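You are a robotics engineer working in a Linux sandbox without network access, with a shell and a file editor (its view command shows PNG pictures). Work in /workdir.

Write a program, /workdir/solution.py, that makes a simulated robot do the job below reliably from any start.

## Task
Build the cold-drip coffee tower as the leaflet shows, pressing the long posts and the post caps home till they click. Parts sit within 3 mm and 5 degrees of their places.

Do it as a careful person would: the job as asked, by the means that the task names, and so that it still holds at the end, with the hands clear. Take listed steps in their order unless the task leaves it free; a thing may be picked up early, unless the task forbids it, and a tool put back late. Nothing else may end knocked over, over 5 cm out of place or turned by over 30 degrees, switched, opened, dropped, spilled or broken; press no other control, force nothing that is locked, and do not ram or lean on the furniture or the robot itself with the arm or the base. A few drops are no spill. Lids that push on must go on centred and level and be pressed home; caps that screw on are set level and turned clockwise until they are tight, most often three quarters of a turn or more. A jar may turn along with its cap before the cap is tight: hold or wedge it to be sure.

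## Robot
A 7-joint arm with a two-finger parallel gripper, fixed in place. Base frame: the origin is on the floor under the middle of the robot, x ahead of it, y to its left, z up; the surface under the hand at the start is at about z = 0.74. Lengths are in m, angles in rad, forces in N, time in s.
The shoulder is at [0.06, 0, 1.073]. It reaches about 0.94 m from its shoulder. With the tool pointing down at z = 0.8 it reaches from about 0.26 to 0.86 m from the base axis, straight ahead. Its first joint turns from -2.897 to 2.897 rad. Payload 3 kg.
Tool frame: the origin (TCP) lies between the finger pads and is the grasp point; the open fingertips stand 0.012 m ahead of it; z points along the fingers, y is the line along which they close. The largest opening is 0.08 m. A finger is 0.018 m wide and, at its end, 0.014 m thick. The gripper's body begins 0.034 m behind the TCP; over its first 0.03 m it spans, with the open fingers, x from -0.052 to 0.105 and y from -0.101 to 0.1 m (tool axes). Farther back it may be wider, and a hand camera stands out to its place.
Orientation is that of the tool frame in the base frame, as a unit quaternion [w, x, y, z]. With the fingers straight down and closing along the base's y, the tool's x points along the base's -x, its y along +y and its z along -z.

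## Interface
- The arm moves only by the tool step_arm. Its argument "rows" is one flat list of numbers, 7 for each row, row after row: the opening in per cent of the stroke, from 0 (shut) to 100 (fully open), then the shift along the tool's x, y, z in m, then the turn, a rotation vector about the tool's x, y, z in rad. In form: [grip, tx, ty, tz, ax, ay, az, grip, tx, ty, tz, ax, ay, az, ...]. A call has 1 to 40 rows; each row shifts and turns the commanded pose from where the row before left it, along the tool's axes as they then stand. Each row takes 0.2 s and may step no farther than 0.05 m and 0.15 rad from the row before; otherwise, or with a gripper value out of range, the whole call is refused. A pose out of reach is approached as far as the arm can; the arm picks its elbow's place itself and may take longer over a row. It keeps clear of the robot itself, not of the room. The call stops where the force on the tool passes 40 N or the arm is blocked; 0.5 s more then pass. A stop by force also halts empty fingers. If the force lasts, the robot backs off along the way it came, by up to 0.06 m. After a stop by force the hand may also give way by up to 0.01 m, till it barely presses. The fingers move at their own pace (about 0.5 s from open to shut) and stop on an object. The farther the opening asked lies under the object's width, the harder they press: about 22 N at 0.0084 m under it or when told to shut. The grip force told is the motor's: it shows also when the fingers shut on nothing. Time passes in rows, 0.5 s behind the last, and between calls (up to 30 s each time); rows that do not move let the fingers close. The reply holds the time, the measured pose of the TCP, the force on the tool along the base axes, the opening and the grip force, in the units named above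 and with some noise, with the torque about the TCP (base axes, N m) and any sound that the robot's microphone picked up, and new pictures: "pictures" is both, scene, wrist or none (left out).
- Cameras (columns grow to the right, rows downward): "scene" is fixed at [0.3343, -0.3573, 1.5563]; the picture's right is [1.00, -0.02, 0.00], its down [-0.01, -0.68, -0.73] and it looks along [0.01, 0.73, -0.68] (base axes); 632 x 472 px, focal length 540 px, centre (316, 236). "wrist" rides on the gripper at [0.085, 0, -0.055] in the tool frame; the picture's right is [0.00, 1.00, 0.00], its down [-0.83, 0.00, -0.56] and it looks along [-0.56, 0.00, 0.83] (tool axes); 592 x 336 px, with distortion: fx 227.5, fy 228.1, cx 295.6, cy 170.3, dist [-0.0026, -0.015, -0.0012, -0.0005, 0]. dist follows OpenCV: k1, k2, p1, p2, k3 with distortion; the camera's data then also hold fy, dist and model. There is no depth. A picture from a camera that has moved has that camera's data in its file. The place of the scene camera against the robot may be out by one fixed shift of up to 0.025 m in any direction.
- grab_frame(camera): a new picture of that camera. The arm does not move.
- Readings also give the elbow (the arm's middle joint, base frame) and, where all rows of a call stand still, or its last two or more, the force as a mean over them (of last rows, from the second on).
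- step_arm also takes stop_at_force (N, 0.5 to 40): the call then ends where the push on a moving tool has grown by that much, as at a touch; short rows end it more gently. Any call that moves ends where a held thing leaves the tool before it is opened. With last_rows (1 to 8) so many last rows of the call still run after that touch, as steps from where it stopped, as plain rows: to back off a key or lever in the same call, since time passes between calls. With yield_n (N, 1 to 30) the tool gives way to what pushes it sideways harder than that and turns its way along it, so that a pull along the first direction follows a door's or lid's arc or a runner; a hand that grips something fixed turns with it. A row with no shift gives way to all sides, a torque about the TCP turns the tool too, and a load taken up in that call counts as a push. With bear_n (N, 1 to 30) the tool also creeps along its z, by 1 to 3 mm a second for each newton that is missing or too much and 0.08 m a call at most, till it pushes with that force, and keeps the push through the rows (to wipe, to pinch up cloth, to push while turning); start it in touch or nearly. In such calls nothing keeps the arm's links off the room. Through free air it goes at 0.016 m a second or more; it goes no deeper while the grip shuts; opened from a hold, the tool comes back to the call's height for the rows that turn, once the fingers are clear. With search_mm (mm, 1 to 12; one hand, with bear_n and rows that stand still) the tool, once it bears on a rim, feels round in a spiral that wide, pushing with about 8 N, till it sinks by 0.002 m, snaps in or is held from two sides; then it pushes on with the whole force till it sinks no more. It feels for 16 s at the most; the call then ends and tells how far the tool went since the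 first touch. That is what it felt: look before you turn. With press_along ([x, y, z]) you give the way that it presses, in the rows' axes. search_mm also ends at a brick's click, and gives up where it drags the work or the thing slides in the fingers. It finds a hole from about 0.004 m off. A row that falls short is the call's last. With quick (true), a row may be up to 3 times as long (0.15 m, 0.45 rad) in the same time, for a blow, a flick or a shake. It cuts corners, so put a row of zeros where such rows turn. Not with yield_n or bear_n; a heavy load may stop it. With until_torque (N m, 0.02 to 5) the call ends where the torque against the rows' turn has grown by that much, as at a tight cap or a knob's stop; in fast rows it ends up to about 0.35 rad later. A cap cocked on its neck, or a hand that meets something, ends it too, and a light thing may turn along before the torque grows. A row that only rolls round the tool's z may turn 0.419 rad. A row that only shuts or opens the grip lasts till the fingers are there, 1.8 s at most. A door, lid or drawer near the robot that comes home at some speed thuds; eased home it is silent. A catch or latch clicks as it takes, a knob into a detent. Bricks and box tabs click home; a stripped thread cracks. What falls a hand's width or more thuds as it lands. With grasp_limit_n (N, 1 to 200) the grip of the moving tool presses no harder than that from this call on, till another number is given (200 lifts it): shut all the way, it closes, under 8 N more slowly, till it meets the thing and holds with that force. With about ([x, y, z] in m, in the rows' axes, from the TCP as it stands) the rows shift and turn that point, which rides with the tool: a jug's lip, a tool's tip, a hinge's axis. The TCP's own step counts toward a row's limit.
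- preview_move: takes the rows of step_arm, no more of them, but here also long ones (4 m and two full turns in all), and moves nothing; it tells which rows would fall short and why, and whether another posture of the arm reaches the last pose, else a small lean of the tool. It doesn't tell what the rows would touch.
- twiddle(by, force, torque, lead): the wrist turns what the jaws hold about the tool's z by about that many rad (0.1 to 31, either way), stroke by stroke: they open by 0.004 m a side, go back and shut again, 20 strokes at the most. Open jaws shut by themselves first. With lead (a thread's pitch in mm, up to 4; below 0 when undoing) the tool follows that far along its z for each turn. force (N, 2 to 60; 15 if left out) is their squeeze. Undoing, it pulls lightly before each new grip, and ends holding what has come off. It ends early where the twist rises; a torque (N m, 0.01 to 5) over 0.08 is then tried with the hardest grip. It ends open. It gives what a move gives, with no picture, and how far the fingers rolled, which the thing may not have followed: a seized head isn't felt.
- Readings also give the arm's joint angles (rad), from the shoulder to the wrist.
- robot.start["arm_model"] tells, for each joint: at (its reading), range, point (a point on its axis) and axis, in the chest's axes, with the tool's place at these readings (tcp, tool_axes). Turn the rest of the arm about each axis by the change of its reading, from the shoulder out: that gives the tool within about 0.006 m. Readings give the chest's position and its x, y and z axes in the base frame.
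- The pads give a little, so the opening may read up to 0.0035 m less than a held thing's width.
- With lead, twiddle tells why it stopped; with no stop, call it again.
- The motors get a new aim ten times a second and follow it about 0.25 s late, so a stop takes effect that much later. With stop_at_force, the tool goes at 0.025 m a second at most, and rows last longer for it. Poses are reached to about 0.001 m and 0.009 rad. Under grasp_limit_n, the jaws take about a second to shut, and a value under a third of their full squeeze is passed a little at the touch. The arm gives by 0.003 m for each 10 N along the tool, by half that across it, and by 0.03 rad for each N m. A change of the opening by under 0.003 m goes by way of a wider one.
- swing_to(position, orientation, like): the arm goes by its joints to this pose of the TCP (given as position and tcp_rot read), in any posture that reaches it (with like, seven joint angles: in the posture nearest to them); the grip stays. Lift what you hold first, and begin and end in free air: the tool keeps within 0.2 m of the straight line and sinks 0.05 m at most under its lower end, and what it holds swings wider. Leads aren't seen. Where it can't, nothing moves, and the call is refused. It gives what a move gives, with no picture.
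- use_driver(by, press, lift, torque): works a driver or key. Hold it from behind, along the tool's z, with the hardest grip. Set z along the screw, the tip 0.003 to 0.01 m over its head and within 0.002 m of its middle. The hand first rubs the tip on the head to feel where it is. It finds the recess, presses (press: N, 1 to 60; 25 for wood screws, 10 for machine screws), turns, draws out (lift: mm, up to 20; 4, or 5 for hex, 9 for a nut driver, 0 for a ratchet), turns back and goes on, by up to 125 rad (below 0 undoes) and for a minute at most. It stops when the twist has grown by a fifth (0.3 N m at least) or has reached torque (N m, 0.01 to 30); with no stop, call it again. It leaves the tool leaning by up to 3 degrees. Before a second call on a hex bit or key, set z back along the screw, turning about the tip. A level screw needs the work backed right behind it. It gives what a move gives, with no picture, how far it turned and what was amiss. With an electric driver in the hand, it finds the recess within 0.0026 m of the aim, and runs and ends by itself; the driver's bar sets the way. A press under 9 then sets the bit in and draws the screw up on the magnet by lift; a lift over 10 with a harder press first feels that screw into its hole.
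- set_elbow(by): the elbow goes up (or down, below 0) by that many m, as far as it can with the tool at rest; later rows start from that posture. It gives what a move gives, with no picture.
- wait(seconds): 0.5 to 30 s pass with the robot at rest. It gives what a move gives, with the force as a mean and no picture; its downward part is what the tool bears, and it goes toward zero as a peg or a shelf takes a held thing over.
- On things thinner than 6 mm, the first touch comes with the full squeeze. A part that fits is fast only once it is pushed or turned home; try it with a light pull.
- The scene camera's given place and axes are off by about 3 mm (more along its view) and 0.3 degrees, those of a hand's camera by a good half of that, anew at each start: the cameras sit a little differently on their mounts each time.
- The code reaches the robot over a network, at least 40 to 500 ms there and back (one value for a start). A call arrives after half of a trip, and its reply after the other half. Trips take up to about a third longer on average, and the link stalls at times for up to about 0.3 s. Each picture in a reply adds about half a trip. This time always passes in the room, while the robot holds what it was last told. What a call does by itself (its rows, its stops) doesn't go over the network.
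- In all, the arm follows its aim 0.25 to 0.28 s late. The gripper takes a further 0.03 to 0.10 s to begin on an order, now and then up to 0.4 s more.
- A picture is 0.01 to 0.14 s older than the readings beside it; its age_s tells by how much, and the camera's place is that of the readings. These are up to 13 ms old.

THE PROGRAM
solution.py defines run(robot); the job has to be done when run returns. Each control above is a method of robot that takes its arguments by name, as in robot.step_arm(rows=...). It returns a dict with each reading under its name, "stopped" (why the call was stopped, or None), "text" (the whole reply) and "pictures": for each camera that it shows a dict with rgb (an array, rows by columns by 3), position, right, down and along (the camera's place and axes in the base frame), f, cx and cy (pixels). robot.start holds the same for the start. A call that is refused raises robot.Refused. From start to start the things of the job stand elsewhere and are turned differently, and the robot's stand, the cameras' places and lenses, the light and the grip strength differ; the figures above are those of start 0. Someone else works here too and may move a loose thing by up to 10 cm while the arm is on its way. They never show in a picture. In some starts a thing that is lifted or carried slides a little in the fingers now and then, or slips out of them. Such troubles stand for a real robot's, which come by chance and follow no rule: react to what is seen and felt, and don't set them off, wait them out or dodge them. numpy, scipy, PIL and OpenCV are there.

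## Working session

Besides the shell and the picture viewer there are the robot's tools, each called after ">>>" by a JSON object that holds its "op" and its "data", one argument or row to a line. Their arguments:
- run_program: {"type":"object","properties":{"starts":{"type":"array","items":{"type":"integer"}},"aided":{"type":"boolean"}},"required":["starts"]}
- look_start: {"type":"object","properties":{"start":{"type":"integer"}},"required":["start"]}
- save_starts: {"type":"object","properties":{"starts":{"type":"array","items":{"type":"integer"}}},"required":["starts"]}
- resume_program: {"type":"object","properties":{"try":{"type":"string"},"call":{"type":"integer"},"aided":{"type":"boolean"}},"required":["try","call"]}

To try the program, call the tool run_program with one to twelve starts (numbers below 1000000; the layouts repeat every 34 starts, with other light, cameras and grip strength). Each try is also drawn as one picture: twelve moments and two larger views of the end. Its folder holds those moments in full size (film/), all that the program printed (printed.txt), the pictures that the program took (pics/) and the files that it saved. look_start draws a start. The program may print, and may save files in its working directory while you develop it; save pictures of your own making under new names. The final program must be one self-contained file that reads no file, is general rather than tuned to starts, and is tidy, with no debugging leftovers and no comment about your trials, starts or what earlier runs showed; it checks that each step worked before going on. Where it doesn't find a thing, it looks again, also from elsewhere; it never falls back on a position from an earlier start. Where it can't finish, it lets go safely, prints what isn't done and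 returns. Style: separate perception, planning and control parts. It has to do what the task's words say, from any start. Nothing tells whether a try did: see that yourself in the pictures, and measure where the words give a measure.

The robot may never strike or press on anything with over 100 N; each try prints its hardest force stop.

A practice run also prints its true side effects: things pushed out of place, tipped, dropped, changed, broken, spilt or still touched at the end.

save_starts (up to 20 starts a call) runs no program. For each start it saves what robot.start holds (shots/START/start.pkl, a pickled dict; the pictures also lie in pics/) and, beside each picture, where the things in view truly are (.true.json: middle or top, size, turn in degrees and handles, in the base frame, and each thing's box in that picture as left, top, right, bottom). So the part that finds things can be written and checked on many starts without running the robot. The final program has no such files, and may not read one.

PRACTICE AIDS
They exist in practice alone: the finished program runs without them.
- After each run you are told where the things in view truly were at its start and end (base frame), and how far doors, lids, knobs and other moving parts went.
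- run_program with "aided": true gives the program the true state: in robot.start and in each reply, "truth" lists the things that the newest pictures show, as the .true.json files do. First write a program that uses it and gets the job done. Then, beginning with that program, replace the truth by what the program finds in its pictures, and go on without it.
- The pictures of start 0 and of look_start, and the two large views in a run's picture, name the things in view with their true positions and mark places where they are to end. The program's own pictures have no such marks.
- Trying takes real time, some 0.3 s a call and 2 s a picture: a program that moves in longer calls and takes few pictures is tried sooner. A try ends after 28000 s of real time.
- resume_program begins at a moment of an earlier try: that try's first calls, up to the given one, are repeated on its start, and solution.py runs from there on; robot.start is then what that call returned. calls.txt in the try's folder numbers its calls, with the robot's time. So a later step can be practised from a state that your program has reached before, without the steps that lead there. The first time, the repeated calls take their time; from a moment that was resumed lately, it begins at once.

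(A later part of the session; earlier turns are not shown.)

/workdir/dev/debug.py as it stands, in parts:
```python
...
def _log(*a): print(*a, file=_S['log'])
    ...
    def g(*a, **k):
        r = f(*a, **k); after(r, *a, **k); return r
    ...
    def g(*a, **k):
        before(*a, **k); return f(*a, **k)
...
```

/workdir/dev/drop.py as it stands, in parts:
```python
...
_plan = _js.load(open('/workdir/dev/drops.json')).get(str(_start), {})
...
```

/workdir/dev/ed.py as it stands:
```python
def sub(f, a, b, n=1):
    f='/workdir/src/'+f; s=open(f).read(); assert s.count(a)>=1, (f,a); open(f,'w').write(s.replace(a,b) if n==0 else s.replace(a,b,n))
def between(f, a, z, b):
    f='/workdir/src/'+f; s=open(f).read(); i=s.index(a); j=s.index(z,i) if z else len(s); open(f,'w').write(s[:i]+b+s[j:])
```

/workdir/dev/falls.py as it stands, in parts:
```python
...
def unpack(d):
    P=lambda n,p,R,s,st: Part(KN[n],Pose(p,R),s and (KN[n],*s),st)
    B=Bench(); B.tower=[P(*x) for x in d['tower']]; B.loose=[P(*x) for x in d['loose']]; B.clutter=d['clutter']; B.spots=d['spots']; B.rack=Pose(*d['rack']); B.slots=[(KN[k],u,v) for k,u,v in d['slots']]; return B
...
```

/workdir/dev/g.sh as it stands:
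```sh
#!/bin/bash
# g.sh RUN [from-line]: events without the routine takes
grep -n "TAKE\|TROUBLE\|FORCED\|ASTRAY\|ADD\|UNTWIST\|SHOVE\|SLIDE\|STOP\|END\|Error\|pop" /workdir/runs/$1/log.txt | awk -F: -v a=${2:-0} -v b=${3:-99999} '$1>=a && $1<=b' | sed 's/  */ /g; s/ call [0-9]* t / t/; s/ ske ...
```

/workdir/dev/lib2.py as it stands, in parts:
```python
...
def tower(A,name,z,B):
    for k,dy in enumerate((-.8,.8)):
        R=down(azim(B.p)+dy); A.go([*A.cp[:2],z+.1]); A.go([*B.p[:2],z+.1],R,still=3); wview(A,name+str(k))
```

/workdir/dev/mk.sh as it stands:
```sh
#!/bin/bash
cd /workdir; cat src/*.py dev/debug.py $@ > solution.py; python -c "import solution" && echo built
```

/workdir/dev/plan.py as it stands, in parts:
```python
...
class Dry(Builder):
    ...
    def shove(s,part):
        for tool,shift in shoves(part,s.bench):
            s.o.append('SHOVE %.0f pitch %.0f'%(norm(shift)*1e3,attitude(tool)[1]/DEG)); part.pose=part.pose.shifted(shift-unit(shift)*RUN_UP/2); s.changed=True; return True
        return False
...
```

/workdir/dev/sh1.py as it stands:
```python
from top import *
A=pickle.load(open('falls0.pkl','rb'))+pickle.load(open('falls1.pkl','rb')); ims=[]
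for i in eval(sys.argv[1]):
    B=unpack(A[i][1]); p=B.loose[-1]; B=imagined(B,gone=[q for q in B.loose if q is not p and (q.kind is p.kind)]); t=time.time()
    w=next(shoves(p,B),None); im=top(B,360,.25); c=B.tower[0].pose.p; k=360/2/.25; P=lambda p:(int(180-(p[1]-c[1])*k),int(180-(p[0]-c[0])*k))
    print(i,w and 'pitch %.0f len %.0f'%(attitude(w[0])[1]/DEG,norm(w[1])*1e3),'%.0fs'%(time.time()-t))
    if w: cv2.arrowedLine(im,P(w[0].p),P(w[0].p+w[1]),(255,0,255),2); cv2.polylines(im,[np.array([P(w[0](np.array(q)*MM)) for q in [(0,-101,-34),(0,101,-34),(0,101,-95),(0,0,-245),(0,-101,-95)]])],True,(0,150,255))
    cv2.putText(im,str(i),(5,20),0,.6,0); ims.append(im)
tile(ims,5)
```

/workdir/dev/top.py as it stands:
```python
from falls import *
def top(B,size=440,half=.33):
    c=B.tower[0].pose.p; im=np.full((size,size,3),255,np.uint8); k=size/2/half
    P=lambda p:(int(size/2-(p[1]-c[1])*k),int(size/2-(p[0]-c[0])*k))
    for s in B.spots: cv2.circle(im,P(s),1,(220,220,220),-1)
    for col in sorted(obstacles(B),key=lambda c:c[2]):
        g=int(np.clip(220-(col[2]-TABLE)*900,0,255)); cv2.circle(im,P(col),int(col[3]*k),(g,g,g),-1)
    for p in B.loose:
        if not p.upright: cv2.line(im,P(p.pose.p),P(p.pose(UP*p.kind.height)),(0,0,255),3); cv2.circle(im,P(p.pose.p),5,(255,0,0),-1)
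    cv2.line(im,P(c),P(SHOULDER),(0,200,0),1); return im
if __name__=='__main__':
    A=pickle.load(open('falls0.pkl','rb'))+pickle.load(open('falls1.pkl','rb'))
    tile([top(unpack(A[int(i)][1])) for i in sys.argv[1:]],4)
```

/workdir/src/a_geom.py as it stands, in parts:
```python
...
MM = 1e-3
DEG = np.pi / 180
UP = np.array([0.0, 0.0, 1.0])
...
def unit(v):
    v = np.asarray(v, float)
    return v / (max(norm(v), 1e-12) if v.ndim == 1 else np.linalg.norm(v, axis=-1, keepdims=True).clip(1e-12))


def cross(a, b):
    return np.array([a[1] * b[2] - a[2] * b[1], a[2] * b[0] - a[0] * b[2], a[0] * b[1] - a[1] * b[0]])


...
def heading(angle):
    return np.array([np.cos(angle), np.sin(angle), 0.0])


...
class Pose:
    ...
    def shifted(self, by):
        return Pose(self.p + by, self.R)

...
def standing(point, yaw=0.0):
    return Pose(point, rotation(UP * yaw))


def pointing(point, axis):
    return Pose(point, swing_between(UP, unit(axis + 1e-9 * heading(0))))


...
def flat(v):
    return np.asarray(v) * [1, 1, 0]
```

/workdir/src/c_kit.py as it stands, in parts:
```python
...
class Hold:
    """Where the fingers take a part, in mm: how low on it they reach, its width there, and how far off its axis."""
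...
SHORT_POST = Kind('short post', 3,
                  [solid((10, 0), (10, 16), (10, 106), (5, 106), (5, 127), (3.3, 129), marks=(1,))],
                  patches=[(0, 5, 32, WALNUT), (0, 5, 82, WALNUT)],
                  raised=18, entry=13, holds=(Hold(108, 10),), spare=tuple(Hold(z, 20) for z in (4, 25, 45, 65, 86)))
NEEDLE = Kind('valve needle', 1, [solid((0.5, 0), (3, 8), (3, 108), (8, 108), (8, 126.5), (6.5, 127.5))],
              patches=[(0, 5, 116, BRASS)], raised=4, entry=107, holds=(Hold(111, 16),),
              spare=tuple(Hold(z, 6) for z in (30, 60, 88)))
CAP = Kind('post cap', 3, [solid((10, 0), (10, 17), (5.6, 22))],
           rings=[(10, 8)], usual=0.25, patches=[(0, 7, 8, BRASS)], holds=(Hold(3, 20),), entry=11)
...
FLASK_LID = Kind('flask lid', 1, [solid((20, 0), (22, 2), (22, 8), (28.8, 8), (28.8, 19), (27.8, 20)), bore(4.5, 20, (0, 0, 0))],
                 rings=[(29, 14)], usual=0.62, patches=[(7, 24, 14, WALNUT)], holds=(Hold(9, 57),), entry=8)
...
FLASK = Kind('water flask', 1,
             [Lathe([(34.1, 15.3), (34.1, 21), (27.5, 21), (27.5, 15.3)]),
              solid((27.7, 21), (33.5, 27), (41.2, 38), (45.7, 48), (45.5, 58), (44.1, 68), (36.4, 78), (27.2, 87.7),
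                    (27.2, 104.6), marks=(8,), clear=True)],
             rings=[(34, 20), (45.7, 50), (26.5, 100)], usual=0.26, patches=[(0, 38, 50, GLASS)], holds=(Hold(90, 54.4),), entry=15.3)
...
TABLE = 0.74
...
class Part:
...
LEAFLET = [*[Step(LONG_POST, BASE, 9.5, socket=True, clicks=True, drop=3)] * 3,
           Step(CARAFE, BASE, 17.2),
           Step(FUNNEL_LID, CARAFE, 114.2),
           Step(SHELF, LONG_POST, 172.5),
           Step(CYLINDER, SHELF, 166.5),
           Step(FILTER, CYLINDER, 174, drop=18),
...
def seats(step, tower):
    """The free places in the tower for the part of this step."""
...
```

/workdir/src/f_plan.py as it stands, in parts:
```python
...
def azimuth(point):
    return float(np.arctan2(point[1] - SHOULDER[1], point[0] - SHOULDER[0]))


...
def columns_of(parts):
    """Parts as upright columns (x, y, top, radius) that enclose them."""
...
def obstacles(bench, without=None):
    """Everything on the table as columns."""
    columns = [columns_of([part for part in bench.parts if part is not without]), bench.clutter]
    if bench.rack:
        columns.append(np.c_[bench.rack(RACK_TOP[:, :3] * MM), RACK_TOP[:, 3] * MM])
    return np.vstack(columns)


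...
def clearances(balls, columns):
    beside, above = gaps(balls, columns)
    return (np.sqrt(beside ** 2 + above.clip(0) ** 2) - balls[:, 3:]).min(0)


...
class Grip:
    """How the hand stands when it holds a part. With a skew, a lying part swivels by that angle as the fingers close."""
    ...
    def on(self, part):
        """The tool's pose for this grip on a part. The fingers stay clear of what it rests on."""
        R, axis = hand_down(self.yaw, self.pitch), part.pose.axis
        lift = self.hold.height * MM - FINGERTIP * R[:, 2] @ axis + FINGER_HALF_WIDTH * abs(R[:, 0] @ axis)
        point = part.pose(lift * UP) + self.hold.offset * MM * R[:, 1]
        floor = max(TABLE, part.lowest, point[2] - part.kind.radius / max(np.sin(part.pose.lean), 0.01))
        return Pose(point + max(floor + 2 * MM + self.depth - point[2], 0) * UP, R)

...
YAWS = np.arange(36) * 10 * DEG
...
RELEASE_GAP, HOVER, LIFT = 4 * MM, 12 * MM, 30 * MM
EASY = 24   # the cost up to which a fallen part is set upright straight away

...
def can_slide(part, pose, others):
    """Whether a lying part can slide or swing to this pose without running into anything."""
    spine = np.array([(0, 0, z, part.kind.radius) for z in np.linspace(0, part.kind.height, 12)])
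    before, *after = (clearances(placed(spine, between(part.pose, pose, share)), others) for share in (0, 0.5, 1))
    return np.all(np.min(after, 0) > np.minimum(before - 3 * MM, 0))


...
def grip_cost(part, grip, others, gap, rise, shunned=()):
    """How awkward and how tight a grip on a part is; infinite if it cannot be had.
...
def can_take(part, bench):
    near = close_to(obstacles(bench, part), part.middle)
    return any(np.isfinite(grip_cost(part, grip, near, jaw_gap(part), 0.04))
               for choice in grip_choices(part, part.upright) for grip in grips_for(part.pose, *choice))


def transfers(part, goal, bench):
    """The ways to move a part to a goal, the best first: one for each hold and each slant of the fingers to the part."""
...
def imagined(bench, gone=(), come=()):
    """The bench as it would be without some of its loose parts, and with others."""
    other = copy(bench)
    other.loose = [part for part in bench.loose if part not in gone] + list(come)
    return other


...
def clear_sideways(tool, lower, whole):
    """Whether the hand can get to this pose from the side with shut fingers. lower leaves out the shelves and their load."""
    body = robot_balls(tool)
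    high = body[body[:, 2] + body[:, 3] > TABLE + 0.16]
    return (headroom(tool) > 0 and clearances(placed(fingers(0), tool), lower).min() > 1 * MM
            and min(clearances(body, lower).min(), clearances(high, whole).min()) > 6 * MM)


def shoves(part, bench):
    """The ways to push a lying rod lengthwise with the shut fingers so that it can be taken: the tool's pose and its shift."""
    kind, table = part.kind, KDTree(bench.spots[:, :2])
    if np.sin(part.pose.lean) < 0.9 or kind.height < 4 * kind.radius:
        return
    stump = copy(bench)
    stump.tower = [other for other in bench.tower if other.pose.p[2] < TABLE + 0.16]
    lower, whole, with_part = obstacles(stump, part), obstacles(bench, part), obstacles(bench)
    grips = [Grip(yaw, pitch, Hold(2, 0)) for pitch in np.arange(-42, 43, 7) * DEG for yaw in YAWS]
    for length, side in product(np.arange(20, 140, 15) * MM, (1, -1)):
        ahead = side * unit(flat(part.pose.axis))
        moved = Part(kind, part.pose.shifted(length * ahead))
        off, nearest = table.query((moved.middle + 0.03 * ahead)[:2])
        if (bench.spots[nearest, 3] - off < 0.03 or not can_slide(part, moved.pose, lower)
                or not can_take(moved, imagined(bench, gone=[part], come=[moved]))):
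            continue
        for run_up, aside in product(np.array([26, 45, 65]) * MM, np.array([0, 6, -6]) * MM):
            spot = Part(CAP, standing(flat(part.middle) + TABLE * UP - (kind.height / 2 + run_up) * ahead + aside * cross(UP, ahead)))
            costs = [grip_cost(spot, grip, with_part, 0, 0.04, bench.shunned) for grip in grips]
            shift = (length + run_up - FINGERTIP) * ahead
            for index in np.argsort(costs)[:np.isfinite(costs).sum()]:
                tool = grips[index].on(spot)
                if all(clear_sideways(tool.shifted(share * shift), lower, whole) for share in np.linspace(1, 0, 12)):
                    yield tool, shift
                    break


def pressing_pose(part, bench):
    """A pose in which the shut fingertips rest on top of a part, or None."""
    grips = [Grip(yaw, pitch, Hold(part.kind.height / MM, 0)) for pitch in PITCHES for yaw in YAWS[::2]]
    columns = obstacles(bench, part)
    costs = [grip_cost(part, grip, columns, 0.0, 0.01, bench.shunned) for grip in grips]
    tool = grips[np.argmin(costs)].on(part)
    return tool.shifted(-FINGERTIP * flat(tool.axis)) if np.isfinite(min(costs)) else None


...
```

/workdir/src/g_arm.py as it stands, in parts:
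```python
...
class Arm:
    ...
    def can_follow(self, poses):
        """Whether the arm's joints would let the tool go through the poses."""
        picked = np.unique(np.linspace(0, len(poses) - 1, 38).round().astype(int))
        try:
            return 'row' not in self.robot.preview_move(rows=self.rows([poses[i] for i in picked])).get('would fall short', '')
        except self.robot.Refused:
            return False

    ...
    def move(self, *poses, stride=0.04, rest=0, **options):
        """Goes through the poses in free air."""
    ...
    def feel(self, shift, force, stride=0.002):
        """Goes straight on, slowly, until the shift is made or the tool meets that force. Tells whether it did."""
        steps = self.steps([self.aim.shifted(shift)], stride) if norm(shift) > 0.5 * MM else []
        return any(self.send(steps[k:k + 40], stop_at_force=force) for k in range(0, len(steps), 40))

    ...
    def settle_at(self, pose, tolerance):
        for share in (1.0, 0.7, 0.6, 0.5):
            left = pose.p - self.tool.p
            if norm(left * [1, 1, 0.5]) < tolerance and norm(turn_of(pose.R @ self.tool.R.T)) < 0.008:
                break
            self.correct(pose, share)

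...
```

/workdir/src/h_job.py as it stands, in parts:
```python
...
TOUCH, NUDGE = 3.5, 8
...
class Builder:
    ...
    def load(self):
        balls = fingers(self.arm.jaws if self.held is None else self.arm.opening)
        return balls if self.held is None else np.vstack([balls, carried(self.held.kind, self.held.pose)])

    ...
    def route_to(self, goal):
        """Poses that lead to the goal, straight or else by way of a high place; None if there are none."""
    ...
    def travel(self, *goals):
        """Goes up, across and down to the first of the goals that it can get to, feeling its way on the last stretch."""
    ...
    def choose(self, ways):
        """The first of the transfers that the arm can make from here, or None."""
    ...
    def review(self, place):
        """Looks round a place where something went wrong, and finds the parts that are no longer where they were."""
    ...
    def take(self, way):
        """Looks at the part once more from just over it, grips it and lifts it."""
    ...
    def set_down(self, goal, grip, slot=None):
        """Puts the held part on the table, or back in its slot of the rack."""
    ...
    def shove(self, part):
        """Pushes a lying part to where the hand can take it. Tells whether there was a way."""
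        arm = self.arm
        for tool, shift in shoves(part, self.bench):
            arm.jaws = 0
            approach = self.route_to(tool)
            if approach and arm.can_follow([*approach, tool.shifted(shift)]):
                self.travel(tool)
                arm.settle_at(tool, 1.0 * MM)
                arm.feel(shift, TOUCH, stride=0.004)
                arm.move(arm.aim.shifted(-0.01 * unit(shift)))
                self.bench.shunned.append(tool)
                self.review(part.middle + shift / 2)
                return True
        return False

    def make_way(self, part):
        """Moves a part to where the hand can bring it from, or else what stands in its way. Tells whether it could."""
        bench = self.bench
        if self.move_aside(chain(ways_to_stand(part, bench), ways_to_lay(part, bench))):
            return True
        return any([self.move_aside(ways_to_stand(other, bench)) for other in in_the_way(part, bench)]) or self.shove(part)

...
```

View /workdir/view/a.png

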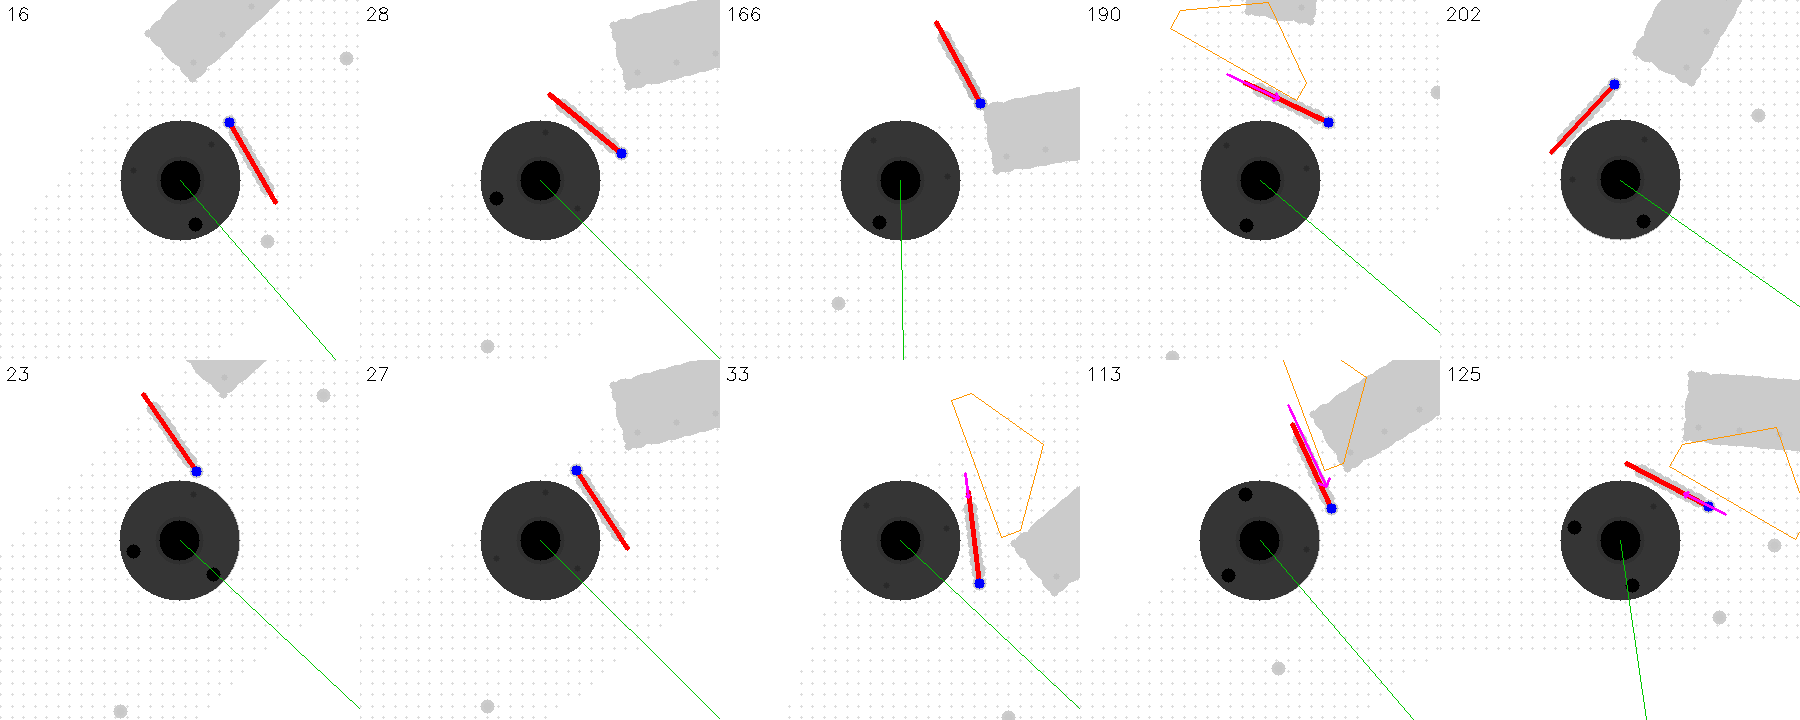

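```bash
cd /workdir/dev; python - <<'E'
from ed import *
between('f_plan.py','def shoves(','def pressing_pose','''def shoves(part, bench):
    """The ways to push a lying rod lengthwise with the shut fingers so that it can be taken.

    Each is three poses of the tool: where it comes down, behind the rod, and at the end of the push.
    """
    kind, table = part.kind, KDTree(bench.spots[:, :2])
    if np.sin(part.pose.lean) < 0.9 or kind.height < 4 * kind.radius:
        return
    stump = copy(bench)
    stump.tower = [other for other in bench.tower if other.pose.p[2] < UNDER_SHELF]
    lower, whole, with_part = obstacles(stump, part), obstacles(bench, part), obstacles(bench)
    grips = [Grip(yaw, pitch, Hold(2, 0)) for pitch in np.arange(-42, 43, 7) * DEG for yaw in YAWS]
    for length, side in product(np.arange(20, 140, 15) * MM, (1, -1)):
        ahead = side * unit(flat(part.pose.axis))
        moved = Part(kind, part.pose.shifted(length * ahead))
        off, nearest = table.query((moved.middle + 0.03 * ahead)[:2])
        if (bench.spots[nearest, 3] - off < 0.03 or not can_slide(part, moved.pose, lower)
                or not can_take(moved, imagined(bench, gone=[part], come=[moved]))):
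            continue
        behind = flat(part.middle) + TABLE * UP - (kind.height / 2 + 0.03) * ahead
        outward = cross(UP, ahead) * np.sign(cross(UP, ahead) @ (behind - bench.tower[0].pose.p))
        for out in (0.005, 0.03, 0.06):
            spot = Part(CAP, standing(behind + out * outward))
            costs = [grip_cost(spot, grip, with_part, 0, 0.04, bench.shunned) for grip in grips]
            for index in np.argsort(costs)[:np.isfinite(costs).sum()]:
                down = grips[index].on(spot)
                start = down.shifted((0.005 - out) * outward)
                end = start.shifted((length + 0.018) * ahead)
                if all(clear_sideways(between(start, pose, share), lower, whole)
                       for pose in (end, down) for share in np.linspace(1, 0, 10)):
                    yield down, start, end
                    break


''')
sub('f_plan.py','> TABLE + 0.16]','> UNDER_SHELF]')
sub('f_plan.py','EASY = 24 ','UNDER_SHELF = TABLE + 0.16\nEASY = 24 ')
between('h_job.py','        for tool, shift in shoves(','    def make_way','''        for down, start, end in shoves(part, self.bench):
            arm.jaws = 0
            approach = self.route_to(down)
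            if approach and arm.can_follow([*approach, start, end]):
                self.travel(down)
                arm.settle_at(down, 1.0 * MM)
                if not arm.feel(start.p - down.p, TOUCH, stride=0.004):
                    arm.feel(end.p - start.p, TOUCH, stride=0.004)
                arm.move(start, down, stride=0.01)
                self.bench.shunned.append(down)
                self.review(part.middle + (end.p - start.p) / 2)
                return True
        return False

''')
s=open('plan.py').read()
s=s.replace("for tool,shift in shoves(part,s.bench):\n","for _,tool,end in shoves(part,s.bench):\n            shift=end.p-tool.p\n").replace("RUN_UP/2",".018")
open('plan.py','w').write(s)
s=open('sh1.py').read()
s=s.replace("im=top(B,360","w=w and (w[1],w[2].p-w[1].p); im=top(B,360").replace("t=time.time()\n","t=time.time(); B.spots[:,3]+=.08\n")
open('sh1.py','w').write(s)
E
OMP_NUM_THREADS=1 python sh1.py "[16, 28, 166, 190, 202,23, 27, 33, 113, 125]"
```

```text
16 None 13s
28 None 11s
166 None 0s
190 pitch -28 len 83 5s
202 None 9s
23 None 7s
27 None 13s
33 pitch 28 len 38 1s
113 pitch -28 len 128 8s
125 pitch 28 len 68 3s
```

```bash
cd /workdir/dev; cat > sh4.py <<'E'
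from top import *
A=pickle.load(open('falls0.pkl','rb'))+pickle.load(open('falls1.pkl','rb'))
for i in eval(sys.argv[1]):
    B=unpack(A[i][1]); part=B.loose[-1]; bench=imagined(B,gone=[q for q in B.loose if q is not part and (q.kind is part.kind)]); kind=part.kind
    stump = copy(bench); stump.tower = [other for other in bench.tower if other.pose.p[2] < UNDER_SHELF]
    lower, whole, with_part = obstacles(stump, part), obstacles(bench, part), obstacles(bench)
    grips = [Grip(yaw, pitch, Hold(2, 0)) for pitch in np.arange(-42, 43, 7) * DEG for yaw in YAWS]; print(i)
    for side in (1,-1):
        ahead = side * unit(flat(part.pose.axis)); o=''
        for length in np.arange(20,140,15)*MM:
            m=Part(kind, part.pose.shifted(length * ahead)); o+='x' if not can_slide(part,m.pose,lower) else 'T' if can_take(m,imagined(bench,gone=[part],come=[m])) else '.'
        behind = flat(part.middle) + TABLE * UP - (kind.height / 2 + 0.03) * ahead
        outward = cross(UP, ahead) * np.sign(cross(UP, ahead) @ (behind - bench.tower[0].pose.p))
        R=[]
        for out in (0.005, 0.03, 0.06):
            spot = Part(CAP, standing(behind + out * outward)); ok=[g for g in grips if np.isfinite(grip_cost(spot, g, with_part, 0, 0.04))]
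            far=[next((k for k in range(0,160,5) if not clear_sideways(g.on(spot).shifted((0.005 - out) * outward+k*MM*ahead),lower,whole)),160)-18 for g in ok]
            R.append((len(ok),max(far,default=None)))
        print('  ',side,o,R)
E
OMP_NUM_THREADS=1 python sh4.py "[16, 28, 202,27,23]"
```

```text
16
   1 TTTTTTTT [(2, 7), (13, 7), (36, 7)]
   -1 ....xxxx [(70, 127), (101, 127), (220, 127)]
28
   1 ........ [(48, 62), (75, 87), (129, 87)]
   -1 .TTTTTTT [(1, 27), (4, 32), (3, -18)]
202
   1 ..TTTTTT [(8, 27), (19, 27), (16, 27)]
   -1 TTxxxxxx [(0, None), (1, -8), (0, None)]
27
   1 .TTTTTTT [(1, -3), (5, -8), (23, -18)]
   -1 ........ [(57, 97), (91, 97), (154, 97)]
23
   1 TTTTTTTT [(0, None), (0, None), (23, -18)]
   -1 xxxxxxxx [(14, 122), (27, 112), (26, 112)]
```

```bash
cd /workdir/dev; cat >> drop.py <<'E'
_survey0, _advance1, _hid = Builder.survey, Builder.advance, []
def _survey(b):
    _survey0(b)
    if 'tangent' in _plan:
        B = b.bench; part = next(p for p in B.loose if p.kind is SHORT_POST); c = B.tower[0].pose.p
        F = imagined(B, gone=[p for p in B.loose if p.kind not in (CAP, FLASK, FLASK_LID, NEEDLE)]); F.tower = list(B.tower)
        for step in LEAFLET[:11]: F.tower.append(Part(step.kind, seats(step, F.tower)[0]))
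        for a, s in product(np.arange(0, 360, 30) * DEG + azimuth(c), (1, -1)):
            t = s * heading(a + np.pi / 2); pose = pointing(c + _plan['tangent'] * MM * heading(a) + .01 * UP - .0645 * t, t); laid = Part(SHORT_POST, pose)
            if clearances(np.c_[pose(np.linspace(0, .129, 9)[:, None] * UP), [.01] * 9], obstacles(B)).min() < .004 or can_take(laid, imagined(F, come=[laid])): continue
            way = b.choose(transfers(part, pose, B))
            if way and next(shoves(laid, imagined(F, come=[laid])), None):
                b.take(way); b.set_down(way.goal, way.put); _hid.append(B.clutter); B.clutter = np.vstack([B.clutter, columns_of([B.loose.pop()])]); _log('  TANGENT laid'); break
def _advance2(b, step):
    if _hid and len(b.bench.tower) == 12: b.bench.clutter = _hid.pop()
    _advance1(b, step)
Builder.survey, Builder.advance = _survey, _advance2
E
cat > drops.json <<'E'
{"83":{"drops":[["glass carafe",1,0.3],["short post",1,0.5],["valve needle",1,0.3]],"setbacks":9},
 "84":{"drops":[["long post",2,0.7],["grounds cylinder",1,0.2],["short post",3,0.3]],"setbacks":9},
 "85":{"drops":[["round shelf",1,0.2],["short post",2,0.7],["water flask",1,0.15]],"setbacks":9},
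 "86":{"tangent":108,"drops":[["flask lid",1,0.6]],"setbacks":9},
 "87":{"drops":[["long post",3,0.9],["short post",1,0.25],["post cap",1,0.9]],"setbacks":9},
 "88":{"tangent":106,"drops":[["valve needle",1,0.7]],"setbacks":9}}
E
./mk.sh dev/drop.py
```

```text
built
```

>>> {"op": "run_program", "data": {
  "starts": [83,84,85,86,87,88]
}}

```text
start 83: the program ran to its end; ended at 1885 s after 704 calls; force stops 0; side effects: none; picture: runs/033_start83/film.png
truly, at the start (base frame, m): tower base middle [0.31, 0.385, 0.751], turned -53.0 degrees; short post middle [0.549, 0.356, 0.822], turned -66.0 degrees; short post middle [0.572, 0.305, 0.822], turned -66.0 degrees; short post middle [0.595, 0.254, 0.822], turned -66.0 degrees; round shelf middle [0.223, 0.59, 0.746], turned -45.0 degrees; round shelf middle [-0.066, 0.633, 0.746], turned 45.0 degrees; glass carafe middle [0.356, 0.165, 0.792], turned -34.0 degrees; funnel lid middle [0.463, 0.476, 0.75], turned 67.0 degrees; grounds cylinder middle [0.408, 0.266, 0.777], turned -128.0 degrees; filter disc middle [0.112, 0.358, 0.769], turned -70.0 degrees; shower lid middle [0.207, 0.287, 0.749], turned -127.0 degrees; water flask middle [0.534, 0.089, 0.792], turned 17.0 degrees; flask lid middle [0.059, 0.741, 0.75], turned 9.0 degrees; valve needle middle [0.617, 0.206, 0.807], turned -66.0 degrees; long post middle [0.607, 0.363, 0.839], turned -66.0 degrees; post cap middle [0.485, 0.374, 0.751], turned 22.0 degrees
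truly, at the end (base frame, m): tower base middle [0.31, 0.385, 0.751], turned -53.0 degrees; short post middle [0.249, 0.41, 0.989], turned 173.0 degrees; short post middle [0.318, 0.319, 0.989], turned -83.0 degrees; short post middle [0.362, 0.424, 0.989], turned -122.0 degrees; round shelf middle [0.31, 0.384, 0.918], turned -53.0 degrees; round shelf middle [0.309, 0.384, 1.035], turned -52.0 degrees; glass carafe middle [0.309, 0.384, 0.809], turned 138.0 degrees; grounds cylinder middle [0.31, 0.384, 0.944], turned -160.0 degrees; filter disc middle [0.309, 0.383, 0.943], turned -63.0 degrees; shower lid middle [0.309, 0.383, 0.984], turned -109.0 degrees; water flask middle [0.309, 0.385, 1.078], turned 125.0 degrees; flask lid middle [0.309, 0.384, 1.132], turned -24.0 degrees; valve needle middle [0.508, 0.268, 0.746], turned -111.0 degrees; long post middle [0.249, 0.41, 0.844], turned -93.0 degrees; post cap middle [0.318, 0.319, 1.052], turned 60.0 degrees; long post middle [0.318, 0.319, 0.844], turned -83.0 degrees
Setback: the part slipped out of the fingers.
Setback: the part slipped out of the fingers.
Setback: the part slipped out of the fingers.
Setback: the part slipped out of the fingers.
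Stopped: the valve needle is nowhere to be seen.
Not done: these parts are not in the tower: valve needle.

start 84: the program ran to its end; ended at 1853 s after 614 calls; force stops 0; side effects: none; picture: runs/033_start84/film.png
truly, at the start (base frame, m): tower base middle [0.577, 0.509, 0.751], turned 146.0 degrees; short post middle [0.505, 0.262, 0.822], turned -40.0 degrees; short post middle [0.547, 0.225, 0.822], turned -40.0 degrees; short post middle [0.59, 0.189, 0.822], turned -40.0 degrees; round shelf middle [0.297, 0.591, 0.746], turned -46.0 degrees; round shelf middle [-0.004, 0.646, 0.746], turned 121.0 degrees; glass carafe middle [0.466, 0.152, 0.792], turned 76.0 degrees; funnel lid middle [0.245, 0.331, 0.75], turned 138.0 degrees; grounds cylinder middle [0.642, 0.009, 0.777], turned -171.0 degrees; filter disc middle [0.253, 0.437, 0.769], turned 135.0 degrees; shower lid middle [0.14, 0.524, 0.749], turned 25.0 degrees; water flask middle [0.744, 0.111, 0.792], turned -65.0 degrees; flask lid middle [0.228, 0.746, 0.75], turned -129.0 degrees; valve needle middle [0.63, 0.154, 0.807], turned -40.0 degrees; long post middle [0.555, 0.292, 0.839], turned -40.0 degrees; post cap middle [0.333, 0.363, 0.751], turned 21.0 degrees
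truly, at the end (base frame, m): tower base middle [0.577, 0.509, 0.751], turned 146.0 degrees; short post middle [0.549, 0.568, 0.989], turned 25.0 degrees; short post middle [0.643, 0.505, 0.989], turned 6.0 degrees; short post middle [0.541, 0.455, 0.989], turned 31.0 degrees; round shelf middle [0.577, 0.509, 0.918], turned -94.0 degrees; round shelf middle [0.577, 0.509, 1.035], turned 26.0 degrees; glass carafe middle [0.578, 0.509, 0.809], turned -78.0 degrees; grounds cylinder middle [0.576, 0.509, 0.944], turned -64.0 degrees; filter disc middle [0.574, 0.509, 0.943], turned 110.0 degrees; shower lid middle [0.576, 0.508, 0.984], turned 30.0 degrees; water flask middle [0.744, 0.111, 0.792], turned -65.0 degrees; flask lid middle [0.228, 0.746, 0.75], turned -129.0 degrees; valve needle middle [0.63, 0.154, 0.807], turned -40.0 degrees; long post middle [0.548, 0.568, 0.844], turned 16.0 degrees; post cap middle [0.629, 0.665, 0.75], turned -176.0 degrees; post cap middle [0.549, 0.568, 1.052], turned 32.0 degrees
Setback: the part slipped out of the fingers.
Setback: the part slipped out of the fingers.
Setback: the grounds cylinder is not where it was.
Setback: the shower lid is not where it was.
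Setback: the part slipped out of the fingers.
Setback: the part slipped out of the fingers.
Setback: the post cap does not sit right.
Setback: the hand cannot get at the post cap.
Setback: the hand cannot get at the post cap.
Not done: these parts are not in the tower: post cap, water flask, flask lid, valve needle.

start 85: the program ran to its end; ended at 565 s after 203 calls; force stops 0; side effects: drip long1 on the floor; picture: runs/033_start85/film.png
truly, at the start (base frame, m): tower base middle [0.449, 0.483, 0.751], turned -47.0 degrees; short post middle [0.553, 0.396, 0.822], turned -42.0 degrees; short post middle [0.595, 0.359, 0.822], turned -42.0 degrees; short post middle [0.637, 0.322, 0.822], turned -42.0 degrees; round shelf middle [0.314, 0.674, 0.746], turned -45.0 degrees; round shelf middle [0.022, 0.75, 0.746], turned 7.0 degrees; glass carafe middle [0.335, 0.265, 0.792], turned -56.0 degrees; funnel lid middle [0.092, 0.5, 0.75], turned 60.0 degrees; grounds cylinder middle [0.582, 0.128, 0.777], turned 163.0 degrees; filter disc middle [0.226, 0.301, 0.769], turned -61.0 degrees; shower lid middle [0.231, 0.409, 0.749], turned -42.0 degrees; water flask middle [0.733, 0.096, 0.792], turned 104.0 degrees; flask lid middle [0.229, 0.824, 0.75], turned 80.0 degrees; valve needle middle [0.677, 0.287, 0.807], turned -42.0 degrees; long post middle [0.604, 0.426, 0.839], turned -42.0 degrees; post cap middle [0.268, 0.557, 0.751], turned 41.0 degrees
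truly, at the end (base frame, m): tower base middle [0.449, 0.483, 0.751], turned -47.0 degrees; short post middle [0.553, 0.396, 0.822], turned -42.0 degrees; short post middle [0.595, 0.359, 0.822], turned -42.0 degrees; short post middle [0.637, 0.322, 0.822], turned -42.0 degrees; round shelf middle [0.314, 0.674, 0.746], turned -45.0 degrees; round shelf middle [0.022, 0.75, 0.746], turned 7.0 degrees; glass carafe middle [0.335, 0.265, 0.792], turned -56.0 degrees; funnel lid middle [0.092, 0.5, 0.75], turned 60.0 degrees; filter disc middle [0.226, 0.301, 0.769], turned -61.0 degrees; shower lid middle [0.231, 0.409, 0.749], turned -42.0 degrees; flask lid middle [0.229, 0.824, 0.75], turned 80.0 degrees; valve needle middle [0.677, 0.287, 0.807], turned -42.0 degrees; long post middle [0.386, 0.502, 0.844], turned 23.0 degrees; post cap middle [0.268, 0.557, 0.751], turned 41.0 degrees; post cap middle [0.471, 0.156, 0.751], turned 133.0 degrees; long post middle [0.497, 0.528, 0.844], turned -17.0 degrees
Setback: the part slipped out of the fingers.
Stopped: the long post is nowhere to be seen.
Not done: these parts are not in the tower: long post, glass carafe, funnel lid, round shelf, grounds cylinder, filter disc, shower lid, short post, short post, short post, round shelf, post cap, post cap, post cap, water flask, flask lid, valve needle.

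start 86: the program ran to its end; ended at 2691 s after 907 calls; force stops 1, the hardest at 40 N; side effects: none; picture: runs/033_start86/film.png
truly, at the start (base frame, m): tower base middle [0.579, 0.097, 0.751], turned -8.0 degrees; short post middle [0.645, -0.092, 0.822], turned -110.0 degrees; short post middle [0.626, -0.145, 0.822], turned -110.0 degrees; short post middle [0.606, -0.198, 0.822], turned -110.0 degrees; round shelf middle [0.539, 0.322, 0.746], turned -85.0 degrees; round shelf middle [0.456, 0.58, 0.746], turned -50.0 degrees; glass carafe middle [0.477, -0.077, 0.792], turned -9.0 degrees; funnel lid middle [0.425, 0.039, 0.75], turned 134.0 degrees; grounds cylinder middle [0.48, -0.212, 0.777], turned 79.0 degrees; filter disc middle [0.384, 0.381, 0.769], turned -29.0 degrees; shower lid middle [0.402, 0.141, 0.749], turned -2.0 degrees; water flask middle [0.564, -0.408, 0.792], turned -171.0 degrees; flask lid middle [0.634, 0.558, 0.75], turned 79.0 degrees; valve needle middle [0.588, -0.247, 0.807], turned -110.0 degrees; long post middle [0.691, -0.129, 0.839], turned -110.0 degrees; post cap middle [0.374, 0.308, 0.751], turned -86.0 degrees
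truly, at the end (base frame, m): tower base middle [0.579, 0.097, 0.751], turned -8.0 degrees; short post middle [0.518, 0.072, 0.989], turned -39.0 degrees; short post middle [0.588, 0.163, 0.989], turned -136.0 degrees; round shelf middle [0.578, 0.097, 0.918], turned -128.0 degrees; round shelf middle [0.579, 0.097, 1.035], turned -127.0 degrees; glass carafe middle [0.579, 0.097, 0.809], turned 63.0 degrees; grounds cylinder middle [0.578, 0.097, 0.944], turned 92.0 degrees; filter disc middle [0.58, 0.099, 0.943], turned -65.0 degrees; water flask middle [0.578, 0.097, 1.078], turned -119.0 degrees; flask lid middle [0.578, 0.098, 1.132], turned 50.0 degrees; valve needle middle [0.577, 0.099, 1.098], turned -77.0 degrees; long post middle [0.588, 0.163, 0.844], turned -148.0 degrees; post cap middle [0.518, 0.072, 1.052], turned -132.0 degrees; long post middle [0.518, 0.072, 0.844], turned -147.0 degrees; post cap middle [0.631, 0.056, 1.052], turned -171.0 degrees; post cap middle [0.588, 0.163, 1.052], turned -87.0 degrees
Setback: the arm was stopped (stopped in row 7: the force on the tool passed its limit at 40 N (the readings are from after the stop); the commanded pose is now the measured one).
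Setback: the tower is nowhere to be seen.
Setback: the tower is nowhere to be seen.
Setback: the tower is nowhere to be seen.
Setback: the part slipped out of the fingers.
The tower is built.

start 87: the program ran to its end; ended at 783 s after 254 calls; force stops 0; side effects: none; picture: runs/033_start87/film.png
truly, at the start (base frame, m): tower base middle [0.545, -0.055, 0.751], turned 134.0 degrees; short post middle [0.472, -0.231, 0.822], turned -87.0 degrees; short post middle [0.476, -0.287, 0.822], turned -87.0 degrees; short post middle [0.479, -0.343, 0.822], turned -87.0 degrees; round shelf middle [0.57, 0.181, 0.746], turned -100.0 degrees; round shelf middle [0.478, 0.442, 0.746], turned -92.0 degrees; glass carafe middle [0.355, -0.244, 0.792], turned 137.0 degrees; funnel lid middle [0.298, -0.049, 0.75], turned -154.0 degrees; grounds cylinder middle [0.682, -0.311, 0.777], turned 7.0 degrees; filter disc middle [0.352, 0.11, 0.769], turned 110.0 degrees; shower lid middle [0.381, -0.007, 0.749], turned 1.0 degrees; water flask middle [0.352, -0.418, 0.792], turned 147.0 degrees; flask lid middle [0.638, 0.391, 0.75], turned 120.0 degrees; valve needle middle [0.482, -0.396, 0.807], turned -87.0 degrees; long post middle [0.529, -0.245, 0.839], turned -87.0 degrees; post cap middle [0.335, 0.2, 0.751], turned -27.0 degrees
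truly, at the end (base frame, m): tower base middle [0.545, -0.055, 0.751], turned 134.0 degrees; short post middle [0.472, -0.231, 0.822], turned -87.0 degrees; short post middle [0.476, -0.287, 0.822], turned -87.0 degrees; short post middle [0.479, -0.343, 0.822], turned -87.0 degrees; round shelf middle [0.57, 0.181, 0.746], turned -100.0 degrees; round shelf middle [0.478, 0.442, 0.746], turned -92.0 degrees; glass carafe middle [0.545, -0.056, 0.809], turned 151.0 degrees; funnel lid middle [0.298, -0.049, 0.75], turned -154.0 degrees; grounds cylinder middle [0.682, -0.311, 0.777], turned 7.0 degrees; filter disc middle [0.352, 0.11, 0.769], turned 110.0 degrees; shower lid middle [0.381, -0.007, 0.749], turned 1.0 degrees; water flask middle [0.352, -0.418, 0.792], turned 147.0 degrees; flask lid middle [0.638, 0.391, 0.75], turned 120.0 degrees; valve needle middle [0.482, -0.396, 0.807], turned -87.0 degrees; long post middle [0.529, 0.009, 0.844], turned -27.0 degrees; post cap middle [0.335, 0.2, 0.751], turned -27.0 degrees
Setback: the part slipped out of the fingers.
Setback: the arm was stopped (out of reach).
Setback: the arm was stopped (out of reach).
Setback: the arm was stopped (out of reach).
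Setback: the arm was stopped (out of reach).
Setback: the arm was stopped (out of reach).
Setback: the arm was stopped (out of reach).
Setback: the arm was stopped (out of reach).
Setback: the arm was stopped (out of reach).
Not done: these parts are not in the tower: funnel lid, round shelf, grounds cylinder, filter disc, shower lid, short post, short post, short post, round shelf, post cap, post cap, post cap, water flask, flask lid, valve needle.

start 88: the program ran to its end; ended at 1806 s after 700 calls; force stops 0; side effects: none; picture: runs/033_start88/film.png
truly, at the start (base frame, m): tower base middle [0.486, 0.539, 0.751], turned -46.0 degrees; short post middle [0.613, 0.343, 0.822], turned -10.0 degrees; short post middle [0.669, 0.334, 0.822], turned -10.0 degrees; short post middle [0.724, 0.325, 0.822], turned -10.0 degrees; round shelf middle [0.311, 0.644, 0.746], turned -47.0 degrees; round shelf middle [0.005, 0.711, 0.746], turned -39.0 degrees; glass carafe middle [0.538, 0.288, 0.792], turned 128.0 degrees; funnel lid middle [0.12, 0.609, 0.75], turned -34.0 degrees; grounds cylinder middle [0.343, 0.3, 0.777], turned 179.0 degrees; filter disc middle [0.239, 0.533, 0.769], turned -49.0 degrees; shower lid middle [0.108, 0.5, 0.749], turned 113.0 degrees; water flask middle [0.641, 0.082, 0.792], turned -41.0 degrees; flask lid middle [0.214, 0.796, 0.75], turned 72.0 degrees; valve needle middle [0.776, 0.316, 0.807], turned -10.0 degrees; long post middle [0.64, 0.396, 0.839], turned -10.0 degrees; post cap middle [0.366, 0.45, 0.751], turned 155.0 degrees
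truly, at the end (base frame, m): tower base middle [0.486, 0.539, 0.751], turned -46.0 degrees; short post middle [0.501, 0.474, 0.989], turned 58.0 degrees; short post middle [0.422, 0.558, 0.989], turned 43.0 degrees; short post middle [0.534, 0.585, 0.989], turned 53.0 degrees; round shelf middle [0.486, 0.539, 0.918], turned -166.0 degrees; round shelf middle [0.486, 0.539, 1.035], turned -46.0 degrees; glass carafe middle [0.485, 0.541, 0.809], turned -98.0 degrees; grounds cylinder middle [0.486, 0.538, 0.944], turned -158.0 degrees; filter disc middle [0.485, 0.537, 0.943], turned -66.0 degrees; shower lid middle [0.485, 0.537, 0.984], turned 57.0 degrees; water flask middle [0.486, 0.539, 1.078], turned 3.0 degrees; flask lid middle [0.487, 0.539, 1.132], turned 45.0 degrees; valve needle middle [0.564, 0.465, 0.758], turned -128.0 degrees; long post middle [0.422, 0.558, 0.844], turned 23.0 degrees; post cap middle [0.534, 0.585, 1.052], turned -112.0 degrees; long post middle [0.534, 0.585, 0.844], turned 23.0 degrees
Setback: the part slipped out of the fingers.
Setback: the hand cannot get at the valve needle.
Setback: the hand cannot get at the valve needle.
Setback: the hand cannot get at the valve needle.
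Setback: the hand cannot get at the valve needle.
Setback: the hand cannot get at the valve needle.
Setback: the hand cannot get at the valve needle.
Setback: the hand cannot get at the valve needle.
Setback: the hand cannot get at the valve needle.
Not done: these parts are not in the tower: valve needle.
```

```bash
cd /workdir/dev; for s in 87 85; do echo "== $s"; ./g.sh 033_start$s | cut -c1-200 | head -24; done; grep -n "STOP" ../runs/033_start87/log.txt | head -3 | cut -c1-600
```

```text
== 87
3:TAKE long post t104 at [ 529.4 -246.1 5. ] turn -29->3 hold 165 cost 1.4 goal [529.4 8.6 12.5]
21:TAKE long post t173 at [ 533. -306. 5.] turn -24->1 hold 165 cost 1.4 goal [608.6 -73.9 12.5]
40:TAKE long post t223 at [ 536.6 -365.9 5. ] turn 1->37 hold 165 cost 1.3 goal [ 497.9 -101.1 12.5]
46: FORCED DROP ('long post', 3, 0.9) [545.8 -57.3 224.3]
47: !! part slipped out of the fingers @ 102
52: ASTRAY long post v30 [ 541.6 -105.9 30.9] lean 90 to 76
53: ASTRAY long post v33 [ 541.6 -105.2 31.1] lean 90 to 76
54: ADD long post [ 541.6 -105.2 31.1] lean 90 to 76
56:TAKE long post t299 at [ 541.6 -105.2 31.1] lean 90 pitch -42->48 turn 69->47 hold 165 cost 14.4 goal [ 497.6 -101.4 12.5]
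71:TAKE glass carafe t350 at [ 355. -245. 0.] turn 10->-10 hold 91 cost 20.3 goal [544.5 -55.8 18.7]
85:TAKE funnel lid t410 at [298.2 -49. 0. ] turn 12->-9 hold 9 cost 18.4 goal [544.5 -56.7 115.7]
87: STOP call 155 ['position: [0.2994, -0.0488, 0.9561]', 'contact_force: [0.3, -0.3, 0.2]', 'grip_width: 0.0728', 'gripper_force: 0.1', 'joint angles: [0.696, -1.485, -1
88: !! arm was stopped (out of reach) @ 155
94:TAKE funnel lid t444 at [297.8 -48.9 0. ] turn 12->-9 hold 9 cost 18.4 goal [544.5 -56.7 115.7]
96: STOP call 166 ['position: [0.2989, -0.0492, 0.941]', 'contact_force: [0.0, 0.3, 0.5]', 'grip_width: 0.0726', 'gripper_force: 0.1', 'joint angles: [-1.192, -1.723, 1.2
97: !! arm was stopped (out of reach) @ 166
99: UNTWIST [-0.2 -0.3 0. 1.9 0. 1.5 -0. ]
104:TAKE funnel lid t494 at [297.9 -49. 0. ] turn 12->-9 hold 9 cost 18.4 goal [544.5 -56.7 115.7]
106: STOP call 180 ['position: [0.2995, -0.0502, 0.9355]', 'contact_force: [0.7, -0.5, -0.2]', 'grip_width: 0.0729', 'gripper_force: 0.0', 'joint angles: [-1.196, -1.724,
107: !! arm was stopped (out of reach) @ 180
109: UNTWIST [-0.2 -0.3 0. 1.9 0. 1.5 -0. ]
114:TAKE funnel lid t545 at [297.9 -48.9 0. ] turn 12->-9 hold 9 cost 18.4 goal [544.5 -56.7 115.7]
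116: STOP call 194 ['position: [0.2977, -0.051, 0.9405]', 'contact_force: [-0.2, 1.1, 0.7]', 'grip_width: 0.0737', 'gripper_force: 0.2', 'joint angles: [-1.199, -1.717, 1
117: !! arm was stopped (out of reach) @ 194
== 85
4:TAKE long post t101 at [602.7 426.2 5. ] turn -50->-4 hold 165 cost 1.5 goal [384.9 501.6 12.5]
22:TAKE long post t166 at [647.5 386.3 5. ] turn -45->3 hold 165 cost 1.5 goal [496.3 528.4 12.5]
29: STOP call 72 ['position: [0.5135, 0.4845, 0.9636]', 'contact_force: [-1.4, 1.9, -0.1]', 'grip_width: 0.0', 'gripper_force: 16.4', 'joint angles: [0.976, 0.457, -0.18,
30: !! part slipped out of the fingers @ 72
36: ASTRAY long post views [26, 27, 28] -> None
39: ASTRAY long post views [29, 30, 31, 32, 33, 34, 35, 36, 37, 38, 39, 40, 41, 42, 43, 44, 45, 46, 47, 48, 49, 50, 51, 52] -> None
40:TAKE long post t341 at [692.4 346.5 5. ] turn -0->3 hold 165 cost 1.2 goal [496.5 528.1 12.5]
61: ASTRAY long post views [57, 58, 59, 60, 61, 62, 63, 64, 65, 66, 67, 68, 69, 70, 71, 72, 73, 74, 75, 76, 77, 78, 79, 80] -> None
63:END cpu 82 s, t 565, calls 204, tower 3, clicks 2
87:      STOP call 155 ['position: [0.2994, -0.0488, 0.9561]', 'contact_force: [0.3, -0.3, 0.2]', 'grip_width: 0.0728', 'gripper_force: 0.1', 'joint angles: [0.696, -1.485, -1.093, 3.03, -1.08, 1.536, 0.597]', "out of reach, approached as far as the arm can: row 8 (row 8: the arm would meet the robot's body; short by 0.004 m and 0.0 rad)", "joints allow a turn about the tool's z of: [1.396, 0.0]"]
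96:      STOP call 166 ['position: [0.2989, -0.0492, 0.941]', 'contact_force: [0.0, 0.3, 0.5]', 'grip_width: 0.0726', 'gripper_force: 0.1', 'joint angles: [-1.192, -1.723, 1.241, 3.033, 1.257, 1.756, -1.084]', 'out of reach, approached as far as the arm can: row 13 (row 13: joint 2, 4 at its end (1 is at the shoulder); short by 0.006 m and 0.0 rad)', "joints allow a turn about the tool's z of: [3.142, -2.443]"]
106:      STOP call 180 ['position: [0.2995, -0.0502, 0.9355]', 'contact_force: [0.7, -0.5, -0.2]', 'grip_width: 0.0729', 'gripper_force: 0.0', 'joint angles: [-1.196, -1.724, 1.267, 3.033, 1.278, 1.754, -1.093]', 'out of reach, approached as far as the arm can: row 14 (row 14: joint 2, 4 at its end (1 is at the shoulder); short by 0.006 m and 0.0 rad)', "joints allow a turn about the tool's z of: [3.142, -2.443]"]
```

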